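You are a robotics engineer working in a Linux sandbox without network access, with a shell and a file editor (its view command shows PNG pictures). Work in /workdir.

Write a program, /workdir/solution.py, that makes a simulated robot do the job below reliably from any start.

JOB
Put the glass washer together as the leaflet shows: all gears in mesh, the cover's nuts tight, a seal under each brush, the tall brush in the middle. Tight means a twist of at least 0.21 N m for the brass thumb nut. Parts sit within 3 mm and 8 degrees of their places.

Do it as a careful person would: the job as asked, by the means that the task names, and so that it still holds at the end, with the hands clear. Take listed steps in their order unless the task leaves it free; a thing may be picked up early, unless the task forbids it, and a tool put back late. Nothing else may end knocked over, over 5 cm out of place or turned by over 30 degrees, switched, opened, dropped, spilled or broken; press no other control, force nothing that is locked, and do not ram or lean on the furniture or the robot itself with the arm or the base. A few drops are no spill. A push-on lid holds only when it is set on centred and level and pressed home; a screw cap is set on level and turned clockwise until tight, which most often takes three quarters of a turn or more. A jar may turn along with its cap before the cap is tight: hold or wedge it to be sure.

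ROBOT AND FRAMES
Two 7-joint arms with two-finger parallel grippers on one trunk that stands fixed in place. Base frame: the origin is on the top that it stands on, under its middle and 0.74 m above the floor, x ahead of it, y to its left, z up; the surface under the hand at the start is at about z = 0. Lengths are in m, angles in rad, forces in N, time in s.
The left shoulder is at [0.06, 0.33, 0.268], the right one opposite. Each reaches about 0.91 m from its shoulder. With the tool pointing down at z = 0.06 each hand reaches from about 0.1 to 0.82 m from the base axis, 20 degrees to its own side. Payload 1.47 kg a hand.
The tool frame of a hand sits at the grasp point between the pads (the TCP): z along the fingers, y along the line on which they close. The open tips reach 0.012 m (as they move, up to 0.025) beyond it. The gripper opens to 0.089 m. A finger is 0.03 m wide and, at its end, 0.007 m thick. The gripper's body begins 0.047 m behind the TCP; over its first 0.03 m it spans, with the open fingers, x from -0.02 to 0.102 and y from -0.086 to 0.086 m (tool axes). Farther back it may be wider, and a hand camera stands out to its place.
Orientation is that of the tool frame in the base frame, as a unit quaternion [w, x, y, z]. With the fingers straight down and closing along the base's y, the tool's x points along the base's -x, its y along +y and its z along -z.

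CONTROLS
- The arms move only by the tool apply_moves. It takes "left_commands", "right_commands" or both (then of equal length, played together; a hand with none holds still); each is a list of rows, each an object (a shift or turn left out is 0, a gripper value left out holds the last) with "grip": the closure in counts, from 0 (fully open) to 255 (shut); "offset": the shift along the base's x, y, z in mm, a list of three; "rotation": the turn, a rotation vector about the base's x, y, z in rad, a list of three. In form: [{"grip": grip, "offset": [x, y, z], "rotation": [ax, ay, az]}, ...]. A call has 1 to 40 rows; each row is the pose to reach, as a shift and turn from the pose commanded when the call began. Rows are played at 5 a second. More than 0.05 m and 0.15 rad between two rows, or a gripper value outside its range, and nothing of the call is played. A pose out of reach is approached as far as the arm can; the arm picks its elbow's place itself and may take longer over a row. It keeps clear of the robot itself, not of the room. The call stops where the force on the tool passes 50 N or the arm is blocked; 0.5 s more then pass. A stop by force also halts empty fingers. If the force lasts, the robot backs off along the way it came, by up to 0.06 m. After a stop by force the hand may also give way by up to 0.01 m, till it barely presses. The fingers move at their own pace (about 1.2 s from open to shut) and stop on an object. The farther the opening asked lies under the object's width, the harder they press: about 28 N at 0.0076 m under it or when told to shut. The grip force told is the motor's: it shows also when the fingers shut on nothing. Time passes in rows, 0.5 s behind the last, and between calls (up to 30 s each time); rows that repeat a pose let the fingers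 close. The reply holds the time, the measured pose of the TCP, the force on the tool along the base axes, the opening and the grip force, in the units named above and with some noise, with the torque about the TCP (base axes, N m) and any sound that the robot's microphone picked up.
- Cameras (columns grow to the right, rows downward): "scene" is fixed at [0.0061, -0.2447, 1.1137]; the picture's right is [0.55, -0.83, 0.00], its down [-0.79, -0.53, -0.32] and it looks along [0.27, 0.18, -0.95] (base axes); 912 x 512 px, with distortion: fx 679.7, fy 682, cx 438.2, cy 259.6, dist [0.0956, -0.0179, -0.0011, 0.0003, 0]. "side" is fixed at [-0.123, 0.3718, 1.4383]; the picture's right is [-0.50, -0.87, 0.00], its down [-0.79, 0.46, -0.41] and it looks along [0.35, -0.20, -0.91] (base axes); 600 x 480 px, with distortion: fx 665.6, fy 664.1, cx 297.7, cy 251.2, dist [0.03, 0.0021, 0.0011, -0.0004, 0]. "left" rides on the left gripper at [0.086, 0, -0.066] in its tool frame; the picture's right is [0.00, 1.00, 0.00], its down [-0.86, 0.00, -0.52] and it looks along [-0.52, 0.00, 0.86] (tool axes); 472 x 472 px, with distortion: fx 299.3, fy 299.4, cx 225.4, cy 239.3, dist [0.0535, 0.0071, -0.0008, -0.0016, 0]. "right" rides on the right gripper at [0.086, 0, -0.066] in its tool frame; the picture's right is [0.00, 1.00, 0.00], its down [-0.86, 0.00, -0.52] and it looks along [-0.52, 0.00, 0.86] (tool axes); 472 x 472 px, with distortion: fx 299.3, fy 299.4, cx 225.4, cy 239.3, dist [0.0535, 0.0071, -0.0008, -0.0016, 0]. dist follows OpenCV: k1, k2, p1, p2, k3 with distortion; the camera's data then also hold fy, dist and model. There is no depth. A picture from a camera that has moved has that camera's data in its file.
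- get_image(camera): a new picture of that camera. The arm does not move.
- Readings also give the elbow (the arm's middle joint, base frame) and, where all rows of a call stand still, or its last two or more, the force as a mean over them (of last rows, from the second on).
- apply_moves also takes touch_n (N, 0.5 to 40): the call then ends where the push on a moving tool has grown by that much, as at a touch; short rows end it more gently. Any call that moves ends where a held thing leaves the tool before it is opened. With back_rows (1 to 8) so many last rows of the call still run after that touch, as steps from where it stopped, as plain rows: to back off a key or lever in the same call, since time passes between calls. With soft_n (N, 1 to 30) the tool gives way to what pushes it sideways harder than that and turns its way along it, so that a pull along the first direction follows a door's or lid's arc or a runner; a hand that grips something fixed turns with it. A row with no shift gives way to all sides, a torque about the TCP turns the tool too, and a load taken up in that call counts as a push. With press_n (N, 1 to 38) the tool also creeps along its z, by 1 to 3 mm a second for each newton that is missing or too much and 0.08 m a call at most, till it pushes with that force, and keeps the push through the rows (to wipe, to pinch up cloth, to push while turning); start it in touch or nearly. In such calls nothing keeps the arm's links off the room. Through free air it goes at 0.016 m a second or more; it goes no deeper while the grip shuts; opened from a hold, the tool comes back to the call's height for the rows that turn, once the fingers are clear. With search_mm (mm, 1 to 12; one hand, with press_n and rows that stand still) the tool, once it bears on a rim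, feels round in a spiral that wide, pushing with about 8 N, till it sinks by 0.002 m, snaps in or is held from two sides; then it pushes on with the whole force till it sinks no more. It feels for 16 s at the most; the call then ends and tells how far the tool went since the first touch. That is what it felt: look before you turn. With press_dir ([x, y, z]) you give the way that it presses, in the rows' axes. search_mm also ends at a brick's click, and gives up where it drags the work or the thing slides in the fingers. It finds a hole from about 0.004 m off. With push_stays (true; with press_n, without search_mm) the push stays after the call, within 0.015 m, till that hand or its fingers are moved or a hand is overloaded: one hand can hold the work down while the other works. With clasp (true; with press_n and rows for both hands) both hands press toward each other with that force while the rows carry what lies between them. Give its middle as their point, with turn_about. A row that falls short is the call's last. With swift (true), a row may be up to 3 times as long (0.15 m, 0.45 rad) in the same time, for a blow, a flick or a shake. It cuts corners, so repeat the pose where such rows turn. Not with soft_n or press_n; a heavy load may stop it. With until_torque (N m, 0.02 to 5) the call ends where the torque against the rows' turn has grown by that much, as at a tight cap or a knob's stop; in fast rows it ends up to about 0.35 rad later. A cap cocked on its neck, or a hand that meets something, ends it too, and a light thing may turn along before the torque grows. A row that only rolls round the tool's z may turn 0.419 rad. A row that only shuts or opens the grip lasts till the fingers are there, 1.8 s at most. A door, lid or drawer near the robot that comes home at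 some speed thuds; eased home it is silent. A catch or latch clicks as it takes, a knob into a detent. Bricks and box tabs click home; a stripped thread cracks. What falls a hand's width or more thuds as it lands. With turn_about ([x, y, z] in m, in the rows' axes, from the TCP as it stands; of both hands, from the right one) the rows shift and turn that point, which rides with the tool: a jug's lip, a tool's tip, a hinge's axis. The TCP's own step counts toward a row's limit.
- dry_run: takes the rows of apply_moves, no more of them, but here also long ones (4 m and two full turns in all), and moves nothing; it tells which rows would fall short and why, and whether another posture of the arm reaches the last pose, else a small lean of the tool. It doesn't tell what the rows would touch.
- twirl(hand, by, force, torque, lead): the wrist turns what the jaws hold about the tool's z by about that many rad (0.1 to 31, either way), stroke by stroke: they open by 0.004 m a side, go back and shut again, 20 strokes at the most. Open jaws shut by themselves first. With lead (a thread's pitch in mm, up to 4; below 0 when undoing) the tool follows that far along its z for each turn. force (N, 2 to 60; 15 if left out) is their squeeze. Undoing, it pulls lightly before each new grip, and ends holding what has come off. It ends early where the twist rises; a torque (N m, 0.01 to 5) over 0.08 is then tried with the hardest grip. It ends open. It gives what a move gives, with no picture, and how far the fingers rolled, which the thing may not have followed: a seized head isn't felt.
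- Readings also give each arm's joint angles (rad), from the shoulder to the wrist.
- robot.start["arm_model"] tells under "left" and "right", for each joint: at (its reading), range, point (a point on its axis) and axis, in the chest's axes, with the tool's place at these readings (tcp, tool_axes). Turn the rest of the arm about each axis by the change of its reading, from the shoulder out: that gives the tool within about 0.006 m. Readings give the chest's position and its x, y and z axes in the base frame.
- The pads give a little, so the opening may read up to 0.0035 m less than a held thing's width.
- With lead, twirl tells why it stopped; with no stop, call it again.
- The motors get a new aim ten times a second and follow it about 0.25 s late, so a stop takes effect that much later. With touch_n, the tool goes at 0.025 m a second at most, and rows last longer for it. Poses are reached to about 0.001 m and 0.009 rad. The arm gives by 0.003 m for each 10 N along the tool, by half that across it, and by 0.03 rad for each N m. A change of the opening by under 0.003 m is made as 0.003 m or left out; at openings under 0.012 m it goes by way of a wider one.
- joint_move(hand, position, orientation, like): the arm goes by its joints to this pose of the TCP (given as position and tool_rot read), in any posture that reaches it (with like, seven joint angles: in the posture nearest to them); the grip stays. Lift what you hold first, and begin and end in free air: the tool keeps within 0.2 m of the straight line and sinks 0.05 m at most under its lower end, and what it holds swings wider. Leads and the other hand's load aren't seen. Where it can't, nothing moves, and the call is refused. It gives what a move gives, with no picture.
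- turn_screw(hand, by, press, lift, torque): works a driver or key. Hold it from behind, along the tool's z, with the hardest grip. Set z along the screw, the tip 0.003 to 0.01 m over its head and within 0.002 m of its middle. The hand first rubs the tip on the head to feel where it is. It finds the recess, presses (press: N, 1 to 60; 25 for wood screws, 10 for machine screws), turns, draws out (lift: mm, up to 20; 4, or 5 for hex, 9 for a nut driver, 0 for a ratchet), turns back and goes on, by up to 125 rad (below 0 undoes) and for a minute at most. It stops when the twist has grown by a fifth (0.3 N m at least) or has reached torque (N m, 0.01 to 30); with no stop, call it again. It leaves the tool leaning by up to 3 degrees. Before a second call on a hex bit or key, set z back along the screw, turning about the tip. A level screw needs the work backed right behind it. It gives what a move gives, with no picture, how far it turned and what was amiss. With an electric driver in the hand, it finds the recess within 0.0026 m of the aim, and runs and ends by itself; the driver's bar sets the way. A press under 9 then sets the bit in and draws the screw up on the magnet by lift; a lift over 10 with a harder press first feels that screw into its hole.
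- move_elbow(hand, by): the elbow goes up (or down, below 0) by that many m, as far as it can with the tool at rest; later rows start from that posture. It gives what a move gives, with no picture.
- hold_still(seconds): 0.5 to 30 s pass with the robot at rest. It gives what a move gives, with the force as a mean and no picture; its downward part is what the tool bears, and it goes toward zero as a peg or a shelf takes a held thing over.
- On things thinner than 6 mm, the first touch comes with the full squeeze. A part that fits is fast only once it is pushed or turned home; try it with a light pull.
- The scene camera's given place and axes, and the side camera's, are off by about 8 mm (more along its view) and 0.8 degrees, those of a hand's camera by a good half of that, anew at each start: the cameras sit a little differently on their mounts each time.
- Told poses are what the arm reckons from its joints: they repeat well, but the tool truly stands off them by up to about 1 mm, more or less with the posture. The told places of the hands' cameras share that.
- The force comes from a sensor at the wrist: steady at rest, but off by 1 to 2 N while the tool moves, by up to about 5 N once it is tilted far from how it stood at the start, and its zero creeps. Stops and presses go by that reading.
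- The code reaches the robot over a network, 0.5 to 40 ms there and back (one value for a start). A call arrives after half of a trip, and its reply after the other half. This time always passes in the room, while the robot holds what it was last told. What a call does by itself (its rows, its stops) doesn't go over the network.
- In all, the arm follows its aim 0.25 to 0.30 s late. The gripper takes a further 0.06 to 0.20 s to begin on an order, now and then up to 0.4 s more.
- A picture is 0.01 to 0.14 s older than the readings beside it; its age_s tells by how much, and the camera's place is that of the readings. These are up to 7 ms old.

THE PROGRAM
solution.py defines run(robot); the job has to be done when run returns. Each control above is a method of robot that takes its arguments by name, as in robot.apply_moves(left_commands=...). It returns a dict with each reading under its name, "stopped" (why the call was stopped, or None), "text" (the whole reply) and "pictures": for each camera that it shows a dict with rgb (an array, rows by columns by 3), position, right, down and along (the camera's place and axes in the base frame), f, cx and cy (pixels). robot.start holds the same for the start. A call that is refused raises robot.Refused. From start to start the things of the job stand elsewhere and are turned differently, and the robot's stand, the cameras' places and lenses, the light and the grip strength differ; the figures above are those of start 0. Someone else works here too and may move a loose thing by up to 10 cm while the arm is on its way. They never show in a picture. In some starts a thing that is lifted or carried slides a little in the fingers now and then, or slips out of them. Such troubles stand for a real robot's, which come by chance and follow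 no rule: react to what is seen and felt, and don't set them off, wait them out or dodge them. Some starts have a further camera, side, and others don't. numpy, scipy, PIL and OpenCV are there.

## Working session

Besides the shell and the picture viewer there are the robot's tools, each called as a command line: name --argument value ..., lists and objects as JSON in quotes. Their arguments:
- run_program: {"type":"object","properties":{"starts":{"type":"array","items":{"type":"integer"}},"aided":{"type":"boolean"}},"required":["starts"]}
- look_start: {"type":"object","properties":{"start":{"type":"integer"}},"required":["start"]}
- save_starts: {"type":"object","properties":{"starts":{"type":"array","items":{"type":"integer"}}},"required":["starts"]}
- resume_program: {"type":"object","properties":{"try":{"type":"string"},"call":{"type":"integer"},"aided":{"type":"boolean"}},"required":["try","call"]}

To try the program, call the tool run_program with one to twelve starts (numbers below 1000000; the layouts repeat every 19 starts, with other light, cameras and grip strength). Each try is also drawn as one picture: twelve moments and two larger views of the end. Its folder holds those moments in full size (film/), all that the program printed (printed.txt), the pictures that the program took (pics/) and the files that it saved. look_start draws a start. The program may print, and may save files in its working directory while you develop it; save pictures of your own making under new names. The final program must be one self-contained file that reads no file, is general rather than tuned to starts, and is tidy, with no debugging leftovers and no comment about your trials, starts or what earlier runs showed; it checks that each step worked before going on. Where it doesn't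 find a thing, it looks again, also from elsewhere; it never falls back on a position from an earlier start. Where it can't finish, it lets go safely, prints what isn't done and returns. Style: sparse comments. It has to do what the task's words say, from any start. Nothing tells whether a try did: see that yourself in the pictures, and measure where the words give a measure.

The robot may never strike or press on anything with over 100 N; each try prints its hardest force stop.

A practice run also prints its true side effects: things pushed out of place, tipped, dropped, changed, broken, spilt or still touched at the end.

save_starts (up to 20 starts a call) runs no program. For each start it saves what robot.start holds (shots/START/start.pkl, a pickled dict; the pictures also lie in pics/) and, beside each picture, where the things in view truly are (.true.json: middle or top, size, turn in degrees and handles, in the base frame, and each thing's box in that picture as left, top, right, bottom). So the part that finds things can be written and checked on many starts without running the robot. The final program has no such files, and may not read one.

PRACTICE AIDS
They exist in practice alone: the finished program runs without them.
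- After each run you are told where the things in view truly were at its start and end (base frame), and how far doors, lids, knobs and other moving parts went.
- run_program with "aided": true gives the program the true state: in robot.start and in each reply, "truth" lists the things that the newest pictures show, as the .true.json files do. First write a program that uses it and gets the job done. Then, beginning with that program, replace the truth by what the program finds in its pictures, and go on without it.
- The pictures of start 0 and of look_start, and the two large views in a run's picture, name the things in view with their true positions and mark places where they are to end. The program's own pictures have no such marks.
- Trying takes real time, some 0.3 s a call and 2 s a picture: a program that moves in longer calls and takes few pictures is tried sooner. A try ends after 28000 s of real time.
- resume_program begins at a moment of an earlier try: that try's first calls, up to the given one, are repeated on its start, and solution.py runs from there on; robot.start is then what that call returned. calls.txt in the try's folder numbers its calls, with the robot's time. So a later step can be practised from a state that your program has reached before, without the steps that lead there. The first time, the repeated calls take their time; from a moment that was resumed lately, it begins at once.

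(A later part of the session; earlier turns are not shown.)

run_program --starts '[319,320,321,322,323,324,325,326,327,328,329,330]'

```text
start 319: the program ran to its end; ended at 897 s after 612 calls; force stops 0; side effects: none; picture: runs/032_start319/film.png
truly, at the start (base frame, m): glass washer base middle [0.233, 0.019, 0.044], turned -176.0 degrees; gear cover middle [0.36, 0.308, 0.016], turned -95.0 degrees; orange drive pinion middle [0.29, -0.371, 0.013], turned -86.0 degrees; white brush gear middle [0.189, -0.191, 0.048], turned -86.0 degrees; shaft seal middle [0.347, -0.163, 0.01], turned -86.0 degrees; short brush middle [0.165, 0.419, 0.06], turned 84.0 degrees; white brush gear middle [0.195, -0.284, 0.048], turned -86.0 degrees; shaft seal middle [0.351, -0.218, 0.01], turned -86.0 degrees; short brush middle [0.201, 0.322, 0.06], turned -95.0 degrees; white brush gear middle [0.138, -0.483, 0.043], turned -62.0 degrees; shaft seal middle [0.354, -0.273, 0.01], turned -86.0 degrees; short brush middle [0.193, 0.23, 0.06], turned -95.0 degrees; white brush gear middle [0.278, -0.185, 0.048], turned -86.0 degrees; shaft seal middle [0.358, -0.328, 0.01], turned -86.0 degrees; short brush middle [0.418, -0.169, 0.06], turned -86.0 degrees; white brush gear middle [0.284, -0.278, 0.048], turned -86.0 degrees
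truly, at the end (base frame, m): glass washer base middle [0.233, 0.019, 0.044], turned -176.0 degrees; gear cover middle [0.233, 0.019, 0.079], turned -176.0 degrees; orange drive pinion middle [0.147, -0.028, 0.058], turned -168.0 degrees; white brush gear middle [0.271, 0.063, 0.093], turned -56.0 degrees; shaft seal middle [0.272, 0.063, 0.078], turned 158.0 degrees; short brush middle [0.271, 0.063, 0.138], turned -2.0 degrees; white brush gear middle [0.233, 0.019, 0.093], turned -45.0 degrees; shaft seal middle [0.276, -0.019, 0.078], turned -9.0 degrees; short brush middle [0.189, 0.058, 0.138], turned -151.0 degrees; shaft seal middle [0.233, 0.019, 0.094], turned -22.0 degrees; short brush middle [0.276, -0.02, 0.138], turned -121.0 degrees; white brush gear middle [0.189, 0.057, 0.093], turned -55.0 degrees; shaft seal middle [0.195, -0.025, 0.078], turned -45.0 degrees; short brush middle [0.195, -0.025, 0.138], turned -173.0 degrees; white brush gear middle [0.277, -0.02, 0.093], turned 8.0 degrees; shaft seal middle [0.19, 0.058, 0.078], turned -59.0 degrees

start 320: the program ran to its end; ended at 947 s after 605 calls; force stops 0; side effects: none; picture: runs/032_start320/film.png
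truly, at the start (base frame, m): glass washer base middle [0.34, -0.074, 0.044], turned -95.0 degrees; gear cover middle [0.415, 0.219, 0.016], turned -90.0 degrees; orange drive pinion middle [0.33, -0.484, 0.013], turned -90.0 degrees; white brush gear middle [0.24, -0.298, 0.048], turned -90.0 degrees; shaft seal middle [0.4, -0.281, 0.01], turned -90.0 degrees; short brush middle [0.09, 0.207, 0.055], turned 55.0 degrees; white brush gear middle [0.24, -0.391, 0.048], turned -90.0 degrees; shaft seal middle [0.4, -0.336, 0.01], turned -90.0 degrees; short brush middle [0.283, 0.283, 0.06], turned 93.0 degrees; white brush gear middle [0.221, -0.585, 0.043], turned -95.0 degrees; shaft seal middle [0.4, -0.391, 0.01], turned -90.0 degrees; short brush middle [0.255, 0.127, 0.06], turned -90.0 degrees; white brush gear middle [0.33, -0.298, 0.048], turned -90.0 degrees; shaft seal middle [0.4, -0.446, 0.01], turned -90.0 degrees; short brush middle [0.47, -0.291, 0.06], turned -90.0 degrees; white brush gear middle [0.33, -0.391, 0.048], turned -90.0 degrees
truly, at the end (base frame, m): glass washer base middle [0.34, -0.075, 0.044], turned -95.0 degrees; gear cover middle [0.34, -0.075, 0.079], turned -95.0 degrees; orange drive pinion middle [0.372, -0.167, 0.058], turned 11.0 degrees; white brush gear middle [0.303, -0.03, 0.093], turned -35.0 degrees; shaft seal middle [0.303, -0.03, 0.078], turned 166.0 degrees; short brush middle [0.385, -0.037, 0.138], turned -30.0 degrees; white brush gear middle [0.34, -0.074, 0.093], turned 7.0 degrees; shaft seal middle [0.385, -0.037, 0.078], turned -35.0 degrees; short brush middle [0.303, -0.029, 0.138], turned 28.0 degrees; shaft seal middle [0.34, -0.074, 0.094], turned -33.0 degrees; short brush middle [0.295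, -0.111, 0.138], turned -95.0 degrees; white brush gear middle [0.295, -0.111, 0.093], turned -32.0 degrees; shaft seal middle [0.377, -0.119, 0.078], turned -94.0 degrees; short brush middle [0.377, -0.119, 0.138], turned -65.0 degrees; white brush gear middle [0.384, -0.037, 0.093], turned -34.0 degrees; shaft seal middle [0.296, -0.111, 0.078], turned -96.0 degrees

start 321: the program ran to its end; ended at 925 s after 620 calls; force stops 0; side effects: none; picture: runs/032_start321/film.png
truly, at the start (base frame, m): glass washer base middle [0.283, 0.009, 0.044], turned 154.0 degrees; gear cover middle [0.399, 0.32, 0.016], turned -91.0 degrees; orange drive pinion middle [0.33, -0.384, 0.013], turned -90.0 degrees; white brush gear middle [0.24, -0.198, 0.048], turned -90.0 degrees; shaft seal middle [0.4, -0.181, 0.01], turned -90.0 degrees; short brush middle [0.205, 0.422, 0.06], turned 23.0 degrees; white brush gear middle [0.24, -0.291, 0.048], turned -90.0 degrees; shaft seal middle [0.4, -0.236, 0.01], turned -90.0 degrees; short brush middle [0.239, 0.322, 0.06], turned -91.0 degrees; white brush gear middle [0.246, -0.482, 0.043], turned -124.0 degrees; shaft seal middle [0.4, -0.291, 0.01], turned -90.0 degrees; short brush middle [0.238, 0.23, 0.06], turned -91.0 degrees; white brush gear middle [0.33, -0.198, 0.048], turned -90.0 degrees; shaft seal middle [0.4, -0.346, 0.01], turned -90.0 degrees; short brush middle [0.47, -0.191, 0.06], turned -90.0 degrees; white brush gear middle [0.33, -0.291, 0.048], turned -90.0 degrees
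truly, at the end (base frame, m): glass washer base middle [0.283, 0.009, 0.044], turned 154.0 degrees; gear cover middle [0.283, 0.008, 0.079], turned 154.0 degrees; orange drive pinion middle [0.184, 0.011, 0.058], turned -106.0 degrees; white brush gear middle [0.338, 0.028, 0.093], turned -26.0 degrees; shaft seal middle [0.338, 0.028, 0.078], turned 154.0 degrees; short brush middle [0.264, 0.065, 0.138], turned -63.0 degrees; white brush gear middle [0.283, 0.009, 0.093], turned -15.0 degrees; shaft seal middle [0.302, -0.045, 0.078], turned -76.0 degrees; short brush middle [0.338, 0.028, 0.138], turned 153.0 degrees; white brush gear middle [0.228, -0.01, 0.093], turned -80.0 degrees; shaft seal middle [0.283, 0.009, 0.094], turned -26.0 degrees; short brush middle [0.228, -0.009, 0.138], turned -147.0 degrees; white brush gear middle [0.264, 0.064, 0.093], turned -55.0 degrees; shaft seal middle [0.228, -0.009, 0.078], turned -28.0 degrees; short brush middle [0.301, -0.046, 0.138], turned -57.0 degrees; white brush gear middle [0.301, -0.046, 0.093], turned -19.0 degrees
Setback: the fingers missed the seal

start 322: the program ran to its end; ended at 939 s after 623 calls; force stops 0; side effects: none; picture: runs/032_start322/film.png
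truly, at the start (base frame, m): glass washer base middle [0.359, 0.131, 0.044], turned 175.0 degrees; gear cover middle [0.39, 0.458, 0.016], turned -81.0 degrees; orange drive pinion middle [0.356, -0.276, 0.013], turned -88.0 degrees; white brush gear middle [0.258, -0.094, 0.048], turned -88.0 degrees; shaft seal middle [0.418, -0.071, 0.01], turned -88.0 degrees; white brush gear middle [0.262, -0.187, 0.048], turned -88.0 degrees; shaft seal middle [0.42, -0.125, 0.01], turned -88.0 degrees; short brush middle [0.233, 0.432, 0.06], turned -81.0 degrees; white brush gear middle [0.266, -0.28, 0.048], turned -88.0 degrees; shaft seal middle [0.422, -0.18, 0.01], turned -88.0 degrees; short brush middle [0.248, 0.341, 0.06], turned -81.0 degrees; white brush gear middle [0.348, -0.09, 0.048], turned -88.0 degrees; shaft seal middle [0.424, -0.235, 0.01], turned -88.0 degrees; short brush middle [0.488, -0.078, 0.06], turned -88.0 degrees; white brush gear middle [0.352, -0.183, 0.048], turned -88.0 degrees; shaft seal middle [0.426, -0.29, 0.01], turned -88.0 degrees
truly, at the end (base frame, m): glass washer base middle [0.359, 0.131, 0.044], turned 175.0 degrees; gear cover middle [0.36, 0.131, 0.079], turned 175.0 degrees; short brush middle [0.322, 0.176, 0.138], turned -152.0 degrees; white brush gear middle [0.359, 0.131, 0.093], turned -60.0 degrees; short brush middle [0.404, 0.168, 0.138], turned 124.0 degrees; shaft seal middle [0.36, 0.131, 0.094], turned -61.0 degrees; short brush middle [0.314, 0.095, 0.138], turned -146.0 degrees; white brush gear middle [0.322, 0.176, 0.093], turned -59.0 degrees; short brush middle [0.396, 0.086, 0.138], turned -123.0 degrees; shaft seal middle [0.323, 0.176, 0.078], turned -70.0 degrees; tall brush middle [0.359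, 0.131, 0.174], turned -63.0 degrees; brass thumb nut middle [0.257, 0.141, 0.081], turned 22.0 degrees; washer cover tray middle [0.331, 0.449, 0.015], turned -81.0 degrees; blue t-shirt middle [0.478, -0.456, 0.049], its own corners (two of the hem, then the upper outer ends) [[0.596, -0.46, 0.007], [0.453, -0.471, 0.006], [0.594, -0.392, 0.006], [0.551, -0.52, 0.006]], the middle of its top edge [0.341, -0.434, 0.009], 12% lying open; laundry basket middle [0.475, -0.454, 0.04], turned -90.0 degrees; washer gear tray middle [0.377, -0.182, 0.015], turned -88.0 degrees

start 323: the program ran to its end; ended at 902 s after 611 calls; force stops 0; side effects: none; picture: runs/032_start323/film.png
truly, at the start (base frame, m): glass washer base middle [0.28, 0.054, 0.044], turned 173.0 degrees; gear cover middle [0.386, 0.338, 0.016], turned -85.0 degrees; orange drive pinion middle [0.319, -0.383, 0.013], turned -92.0 degrees; white brush gear middle [0.234, -0.194, 0.048], turned -92.0 degrees; shaft seal middle [0.394, -0.182, 0.01], turned -92.0 degrees; short brush middle [0.219, 0.416, 0.06], turned -85.0 degrees; white brush gear middle [0.232, -0.287, 0.048], turned -92.0 degrees; shaft seal middle [0.393, -0.237, 0.01], turned -92.0 degrees; short brush middle [0.227, 0.324, 0.06], turned -85.0 degrees; white brush gear middle [0.229, -0.38, 0.048], turned -92.0 degrees; shaft seal middle [0.392, -0.292, 0.01], turned -92.0 degrees; short brush middle [0.235, 0.233, 0.06], turned -85.0 degrees; white brush gear middle [0.324, -0.197, 0.048], turned -92.0 degrees; shaft seal middle [0.39, -0.347, 0.01], turned -92.0 degrees; short brush middle [0.464, -0.194, 0.06], turned -92.0 degrees; white brush gear middle [0.322, -0.29, 0.048], turned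 -92.0 degrees
truly, at the end (base frame, m): glass washer base middle [0.28, 0.054, 0.044], turned 173.0 degrees; gear cover middle [0.281, 0.053, 0.079], turned 173.0 degrees; orange drive pinion middle [0.187, 0.024, 0.058], turned -80.0 degrees; white brush gear middle [0.244, 0.1, 0.093], turned -38.0 degrees; shaft seal middle [0.326, 0.09, 0.078], turned 142.0 degrees; short brush middle [0.244, 0.1, 0.138], turned -152.0 degrees; white brush gear middle [0.316, 0.008, 0.093], turned -67.0 degrees; shaft seal middle [0.317, 0.008, 0.078], turned -12.0 degrees; short brush middle [0.326, 0.09, 0.138], turned 178.0 degrees; white brush gear middle [0.235, 0.018, 0.093], turned -32.0 degrees; shaft seal middle [0.281, 0.054, 0.094], turned -37.0 degrees; short brush middle [0.235, 0.018, 0.138], turned -152.0 degrees; white brush gear middle [0.326, 0.09, 0.093], turned -66.0 degrees; shaft seal middle [0.236, 0.019, 0.078], turned -41.0 degrees; short brush middle [0.316, 0.008, 0.138], turned -69.0 degrees; white brush gear middle [0.28, 0.054, 0.093], turned -23.0 degrees
Setback: the hand met something at the nut

start 324: the program ran to its end; ended at 977 s after 659 calls; force stops 0; side effects: none; picture: runs/032_start324/film.png
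truly, at the start (base frame, m): glass washer base middle [0.307, 0.024, 0.044], turned 163.0 degrees; gear cover middle [0.418, 0.332, 0.016], turned -89.0 degrees; orange drive pinion middle [0.337, -0.367, 0.013], turned -84.0 degrees; white brush gear middle [0.228, -0.192, 0.048], turned -84.0 degrees; shaft seal middle [0.386, -0.158, 0.01], turned -84.0 degrees; short brush middle [0.256, 0.42, 0.06], turned -89.0 degrees; white brush gear middle [0.238, -0.284, 0.048], turned -84.0 degrees; shaft seal middle [0.392, -0.213, 0.01], turned -84.0 degrees; short brush middle [0.258, 0.328, 0.06], turned -89.0 degrees; white brush gear middle [0.165, -0.435, 0.043], turned -6.0 degrees; shaft seal middle [0.397, -0.268, 0.01], turned -84.0 degrees; short brush middle [0.261, 0.236, 0.06], turned -89.0 degrees; white brush gear middle [0.318, -0.182, 0.048], turned -84.0 degrees; shaft seal middle [0.403, -0.322, 0.01], turned -84.0 degrees; short brush middle [0.457, -0.161, 0.06], turned -84.0 degrees; white brush gear middle [0.328, -0.275, 0.048], turned -84.0 degrees
truly, at the end (base frame, m): glass washer base middle [0.307, 0.024, 0.044], turned 163.0 degrees; gear cover middle [0.306, 0.024, 0.079], turned 163.0 degrees; orange drive pinion middle [0.209, 0.011, 0.058], turned -99.0 degrees; white brush gear middle [0.358, 0.051, 0.093], turned -70.0 degrees; shaft seal middle [0.358, 0.052, 0.078], turned 169.0 degrees; short brush middle [0.28, 0.075, 0.138], turned -136.0 degrees; white brush gear middle [0.306, 0.024, 0.093], turned -37.0 degrees; shaft seal middle [0.334, -0.027, 0.078], turned -27.0 degrees; short brush middle [0.358, 0.052, 0.138], turned -106.0 degrees; white brush gear middle [0.255, -0.003, 0.093], turned 80.0 degrees; shaft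 seal middle [0.307, 0.024, 0.094], turned -40.0 degrees; short brush middle [0.255, -0.003, 0.138], turned -106.0 degrees; white brush gear middle [0.28, 0.075, 0.093], turned -46.0 degrees; shaft seal middle [0.256, -0.003, 0.078], turned -49.0 degrees; short brush middle [0.334, -0.027, 0.138], turned -71.0 degrees; white brush gear middle [0.334, -0.027, 0.093], turned -41.0 degrees
Setback: the seal slipped out of the hand
Setback: the seal is not where it was seen

start 325: the program ran to its end; ended at 928 s after 629 calls; force stops 0; side effects: none; picture: runs/032_start325/film.png
truly, at the start (base frame, m): glass washer base middle [0.273, 0.015, 0.044], turned 5.0 degrees; gear cover middle [0.409, 0.307, 0.016], turned -90.0 degrees; orange drive pinion middle [0.342, -0.374, 0.013], turned -87.0 degrees; white brush gear middle [0.242, -0.193, 0.048], turned -87.0 degrees; shaft seal middle [0.401, -0.167, 0.01], turned -87.0 degrees; short brush middle [0.209, 0.431, 0.06], turned 123.0 degrees; white brush gear middle [0.247, -0.286, 0.048], turned -87.0 degrees; shaft seal middle [0.404, -0.222, 0.01], turned -87.0 degrees; short brush middle [0.249, 0.307, 0.06], turned -90.0 degrees; white brush gear middle [0.203, -0.474, 0.043], turned -127.0 degrees; shaft seal middle [0.407, -0.277, 0.01], turned -87.0 degrees; short brush middle [0.249, 0.215, 0.06], turned -90.0 degrees; white brush gear middle [0.332, -0.188, 0.048], turned -87.0 degrees; shaft seal middle [0.41, -0.332, 0.01], turned -87.0 degrees; short brush middle [0.471, -0.173, 0.06], turned -87.0 degrees; white brush gear middle [0.337, -0.281, 0.048], turned -87.0 degrees
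truly, at the end (base frame, m): glass washer base middle [0.273, 0.015, 0.044], turned 5.0 degrees; gear cover middle [0.273, 0.015, 0.079], turned -175.0 degrees; orange drive pinion middle [0.359, 0.063, 0.058], turned 56.0 degrees; shaft seal middle [0.236, -0.028, 0.078], turned 158.0 degrees; short brush middle [0.311, 0.059, 0.138], turned 8.0 degrees; white brush gear middle [0.273, 0.015, 0.093], turned -19.0 degrees; shaft seal middle [0.229, 0.053, 0.078], turned -8.0 degrees; short brush middle [0.229, 0.053, 0.138], turned -145.0 degrees; white brush gear middle [0.311, 0.059, 0.093], turned -74.0 degrees; shaft seal middle [0.273, 0.015, 0.094], turned -22.0 degrees; short brush middle [0.317, -0.022, 0.138], turned -115.0 degrees; shaft seal middle [0.311, 0.06, 0.078], turned -53.0 degrees; short brush middle [0.236, -0.029, 0.138], turned -52.0 degrees; shaft seal middle [0.317, -0.022, 0.078], turned -84.0 degrees; tall brush middle [0.273, 0.016, 0.174], turned -52.0 degrees; brass thumb nut middle [0.376, 0.024, 0.081], turned 3.0 degrees
Setback: the pinion is not where it was seen

start 326: the program ran to its end; ended at 967 s after 657 calls; force stops 0; side effects: none; picture: runs/032_start326/film.png
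truly, at the start (base frame, m): glass washer base middle [0.321, 0.128, 0.044], turned -160.0 degrees; gear cover middle [0.398, 0.428, 0.016], turned -91.0 degrees; orange drive pinion middle [0.389, -0.27, 0.013], turned -85.0 degrees; white brush gear middle [0.284, -0.092, 0.048], turned -85.0 degrees; shaft seal middle [0.442, -0.062, 0.01], turned -85.0 degrees; short brush middle [0.154, 0.519, 0.055], turned -20.0 degrees; white brush gear middle [0.292, -0.185, 0.048], turned -85.0 degrees; shaft seal middle [0.447, -0.117, 0.01], turned -85.0 degrees; white brush gear middle [0.252, -0.383, 0.043], turned -102.0 degrees; shaft seal middle [0.451, -0.172, 0.01], turned -85.0 degrees; white brush gear middle [0.374, -0.085, 0.048], turned -85.0 degrees; shaft seal middle [0.455, -0.227, 0.01], turned -85.0 degrees; short brush middle [0.513, -0.067, 0.06], turned -85.0 degrees; white brush gear middle [0.381, -0.177, 0.048], turned -85.0 degrees; shaft seal middle [0.46, -0.282, 0.01], turned -85.0 degrees; tall brush middle [0.529, -0.266, 0.08], turned -85.0 degrees
truly, at the end (base frame, m): glass washer base middle [0.321, 0.128, 0.044], turned -160.0 degrees; gear cover middle [0.322, 0.127, 0.079], turned -160.0 degrees; white brush gear middle [0.345, 0.18, 0.093], turned -69.0 degrees; shaft seal middle [0.346, 0.181, 0.078], turned 145.0 degrees; short brush middle [0.345, 0.18, 0.138], turned -90.0 degrees; white brush gear middle [0.321, 0.127, 0.093], turned -57.0 degrees; short brush middle [0.269, 0.152, 0.138], turned -130.0 degrees; shaft seal middle [0.321, 0.128, 0.094], turned -61.0 degrees; short brush middle [0.375, 0.104, 0.138], turned 140.0 degrees; short brush middle [0.297, 0.075, 0.138], turned -155.0 degrees; shaft seal middle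 [0.269, 0.153, 0.078], turned -93.0 degrees; tall brush middle [0.321, 0.128, 0.174], turned -65.0 degrees; brass thumb nut middle [0.225, 0.092, 0.081], turned 12.0 degrees; brass thumb nut middle [0.418, 0.163, 0.081], turned 29.0 degrees; blue t-shirt middle [0.478, -0.456, 0.049], its own corners (two of the hem, then the upper outer ends) [[0.596, -0.46, 0.007], [0.453, -0.471, 0.006], [0.594, -0.392, 0.006], [0.551, -0.52, 0.006]], the middle of its top edge [0.341, -0.434, 0.009], 12% lying open; washer cover tray middle [0.338, 0.429, 0.015], turned -91.0 degrees
Setback: the gear slipped out of the hand

start 327: the program ran to its end; ended at 973 s after 649 calls; force stops 0; side effects: none; picture: runs/032_start327/film.png
truly, at the start (base frame, m): glass washer base middle [0.308, 0.003, 0.044], turned -178.0 degrees; gear cover middle [0.364, 0.276, 0.016], turned -89.0 degrees; orange drive pinion middle [0.267, -0.439, 0.013], turned -91.0 degrees; white brush gear middle [0.179, -0.251, 0.048], turned -91.0 degrees; shaft seal middle [0.34, -0.236, 0.01], turned -91.0 degrees; short brush middle [0.186, 0.397, 0.06], turned 175.0 degrees; white brush gear middle [0.178, -0.344, 0.048], turned -91.0 degrees; shaft seal middle [0.339, -0.291, 0.01], turned -91.0 degrees; short brush middle [0.204, 0.273, 0.06], turned -89.0 degrees; white brush gear middle [0.168, -0.446, 0.048], turned -23.0 degrees; shaft seal middle [0.338, -0.346, 0.01], turned -91.0 degrees; short brush middle [0.206, 0.181, 0.06], turned -89.0 degrees; white brush gear middle [0.269, -0.253, 0.048], turned -91.0 degrees; shaft seal middle [0.338, -0.401, 0.01], turned -91.0 degrees; short brush middle [0.409, -0.247, 0.06], turned -91.0 degrees; white brush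 gear middle [0.268, -0.346, 0.048], turned -91.0 degrees
truly, at the end (base frame, m): glass washer base middle [0.308, 0.003, 0.044], turned -178.0 degrees; gear cover middle [0.309, 0.002, 0.079], turned -178.0 degrees; orange drive pinion middle [0.22, -0.041, 0.058], turned -125.0 degrees; white brush gear middle [0.265, 0.043, 0.093], turned -58.0 degrees; shaft seal middle [0.348, 0.045, 0.078], turned 150.0 degrees; short brush middle [0.348, 0.045, 0.138], turned 27.0 degrees; white brush gear middle [0.351, -0.036, 0.093], turned -51.0 degrees; shaft seal middle [0.351, -0.036, 0.078], turned 2.0 degrees; short brush middle [0.265, 0.043, 0.138], turned -116.0 degrees; white brush gear middle [0.268, -0.04, 0.093], turned 69.0 degrees; shaft seal middle [0.308, 0.003, 0.094], turned -28.0 degrees; short brush middle [0.351, -0.036, 0.138], turned -117.0 degrees; white brush gear middle [0.348, 0.045, 0.093], turned 3.0 degrees; shaft seal middle [0.269, -0.04, 0.078], turned -56.0 degrees; short brush middle [0.268, -0.04, 0.138], turned -29.0 degrees; white brush gear middle [0.308, 0.003, 0.093], turned -17.0 degrees
Setback: the seal slipped out of the hand
Setback: the hand met something at the seal

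start 328: the program ran to its end; ended at 928 s after 617 calls; force stops 0; side effects: none; picture: runs/032_start328/film.png
truly, at the start (base frame, m): glass washer base middle [0.28, -0.069, 0.044], turned 15.0 degrees; gear cover middle [0.419, 0.213, 0.016], turned -89.0 degrees; orange drive pinion middle [0.371, -0.463, 0.013], turned -83.0 degrees; white brush gear middle [0.259, -0.288, 0.048], turned -83.0 degrees; shaft seal middle [0.416, -0.253, 0.01], turned -83.0 degrees; short brush middle [0.12, 0.211, 0.055], turned 5.0 degrees; white brush gear middle [0.27, -0.381, 0.048], turned -83.0 degrees; shaft seal middle [0.423, -0.307, 0.01], turned -83.0 degrees; short brush middle [0.259, 0.211, 0.06], turned -89.0 degrees; white brush gear middle [0.156, -0.517, 0.043], turned -168.0 degrees; shaft seal middle [0.429, -0.362, 0.01], turned -83.0 degrees; short brush middle [0.26, 0.119, 0.06], turned -89.0 degrees; white brush gear middle [0.349, -0.278, 0.048], turned -83.0 degrees; shaft seal middle [0.436, -0.417, 0.01], turned -83.0 degrees; short brush middle [0.487, -0.254, 0.06], turned -83.0 degrees; white brush gear middle [0.36, -0.37, 0.048], turned -83.0 degrees
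truly, at the end (base frame, m): glass washer base middle [0.28, -0.069, 0.044], turned 15.0 degrees; gear cover middle [0.281, -0.07, 0.079], turned -165.0 degrees; orange drive pinion middle [0.356, -0.006, 0.058], turned -59.0 degrees; white brush gear middle [0.252, -0.119, 0.093], turned -45.0 degrees; shaft seal middle [0.252, -0.119, 0.078], turned 142.0 degrees; short brush middle [0.309, -0.018, 0.138], turned -40.0 degrees; white brush gear middle [0.281, -0.069, 0.093], turned -2.0 degrees; shaft seal middle [0.23, -0.04, 0.078], turned 6.0 degrees; short brush middle [0.231, -0.04, 0.138], turned -134.0 degrees; white brush gear middle [0.309, -0.018, 0.093], turned -100.0 degrees; shaft seal middle [0.281, -0.068, 0.094], turned -36.0 degrees; short brush middle [0.331, -0.098, 0.138], turned -75.0 degrees; white brush gear middle [0.331, -0.098, 0.093], turned -43.0 degrees; shaft seal middle [0.31, -0.018, 0.078], turned -53.0 degrees; short brush middle [0.251, -0.119, 0.138], turned -38.0 degrees; white brush gear middle [0.23, -0.04, 0.093], turned -46.0 degrees

start 329: the program ran to its end; ended at 928 s after 628 calls; force stops 0; side effects: none; picture: runs/032_start329/film.png
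truly, at the start (base frame, m): glass washer base middle [0.292, 0.15, 0.044], turned -88.0 degrees; gear cover middle [0.391, 0.465, 0.016], turned -88.0 degrees; orange drive pinion middle [0.327, -0.235, 0.013], turned -90.0 degrees; white brush gear middle [0.237, -0.05, 0.048], turned -90.0 degrees; shaft seal middle [0.396, -0.032, 0.01], turned -90.0 degrees; short brush middle [0.212, 0.587, 0.06], turned -5.0 degrees; white brush gear middle [0.237, -0.143, 0.048], turned -90.0 degrees; shaft seal middle [0.397, -0.087, 0.01], turned -90.0 degrees; short brush middle [0.231, 0.46, 0.06], turned -88.0 degrees; white brush gear middle [0.237, -0.236, 0.048], turned -90.0 degrees; shaft seal middle [0.397, -0.142, 0.01], turned -90.0 degrees; short brush middle [0.234, 0.368, 0.06], turned -88.0 degrees; white brush gear middle [0.327, -0.049, 0.048], turned -90.0 degrees; shaft seal middle [0.397, -0.197, 0.01], turned -90.0 degrees; short brush middle [0.467, -0.042, 0.06], turned -90.0 degrees; white brush gear middle [0.327, -0.142, 0.048], turned -90.0 degrees
truly, at the end (base frame, m): glass washer base middle [0.292, 0.15, 0.044], turned -88.0 degrees; gear cover middle [0.293, 0.149, 0.079], turned -87.0 degrees; orange drive pinion middle [0.337, 0.062, 0.058], turned -80.0 degrees; white brush gear middle [0.249, 0.189, 0.093], turned -86.0 degrees; shaft seal middle [0.249, 0.189, 0.078], turned -177.0 degrees; short brush middle [0.331, 0.193, 0.138], turned -92.0 degrees; white brush gear middle [0.292, 0.15, 0.093], turned -47.0 degrees; shaft seal middle [0.331, 0.193, 0.078], turned -80.0 degrees; short brush middle [0.249, 0.189, 0.138], turned -116.0 degrees; white brush gear middle [0.335, 0.111, 0.093], turned -52.0 degrees; shaft seal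 middle [0.293, 0.15, 0.094], turned -25.0 degrees; short brush middle [0.335, 0.111, 0.138], turned -175.0 degrees; white brush gear middle [0.253, 0.107, 0.093], turned -86.0 degrees; shaft seal middle [0.335, 0.111, 0.078], turned -20.0 degrees; short brush middle [0.253, 0.107, 0.138], turned 153.0 degrees; white brush gear middle [0.331, 0.193, 0.093], turned -52.0 degrees
Setback: the short brush slipped out of the hand

start 330: the program ran to its end; ended at 929 s after 549 calls; force stops 0; side effects: none; picture: runs/032_start330/film.png
truly, at the start (base frame, m): glass washer base middle [0.389, 0.051, 0.044], turned 0.0 degrees; gear cover middle [0.399, 0.37, 0.016], turned -87.0 degrees; orange drive pinion middle [0.378, -0.329, 0.013], turned -87.0 degrees; white brush gear middle [0.279, -0.148, 0.048], turned -87.0 degrees; shaft seal middle [0.438, -0.123, 0.01], turned -87.0 degrees; short brush middle [0.156, 0.38, 0.055], turned -102.0 degrees; white brush gear middle [0.284, -0.241, 0.048], turned -87.0 degrees; shaft seal middle [0.441, -0.178, 0.01], turned -87.0 degrees; short brush middle [0.239, 0.362, 0.06], turned -87.0 degrees; white brush gear middle [0.172, -0.398, 0.043], turned 70.0 degrees; shaft seal middle [0.444, -0.233, 0.01], turned -87.0 degrees; short brush middle [0.244, 0.27, 0.06], turned -87.0 degrees; white brush gear middle [0.369, -0.143, 0.048], turned -87.0 degrees; shaft seal middle [0.446, -0.288, 0.01], turned -87.0 degrees; short brush middle [0.509, -0.13, 0.06], turned -87.0 degrees; white brush gear middle [0.374, -0.236, 0.048], turned -87.0 degrees
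truly, at the end (base frame, m): glass washer base middle [0.389, 0.051, 0.044], turned 0.0 degrees; gear cover middle [0.394, 0.046, 0.146], turned 174.0 degrees; orange drive pinion middle [0.478, 0.091, 0.058], turned 97.0 degrees; white brush gear middle [0.348, 0.01, 0.093], turned -54.0 degrees; shaft seal middle [0.438, -0.123, 0.01], turned -87.0 degrees; short brush middle [0.156, 0.38, 0.055], turned -102.0 degrees; white brush gear middle [0.389, 0.051, 0.093], turned -25.0 degrees; shaft seal middle [0.441, -0.178, 0.01], turned -87.0 degrees; short brush middle [0.289, 0.458, 0.06], turned 0.0 degrees; white brush gear middle [0.43, 0.091, 0.093], turned 71.0 degrees; shaft seal middle [0.444, -0.233, 0.01], turned -87.0 degrees; short brush middle [0.426, 0.465, 0.06], turned -63.0 degrees; white brush gear middle [0.429, 0.009, 0.093], turned -84.0 degrees; shaft seal middle [0.446, -0.288, 0.01], turned -87.0 degrees; short brush middle [0.334, -0.331, 0.06], turned 108.0 degrees; white brush gear middle [0.348, 0.092, 0.093], turned -19.0 degrees
Setback: the cover slipped out of the hand
Setback: no cover is within reach
Setback: no cover is within reach
Setback: no cover is within reach
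Setback: the short brush slipped out of the hand
Setback: no cover is within reach
Setback: no cover is within reach
Not done: cover, nut, nut, seal, seal, seal, seal, seal, short brush, short brush, short brush, short brush, tall brush
```

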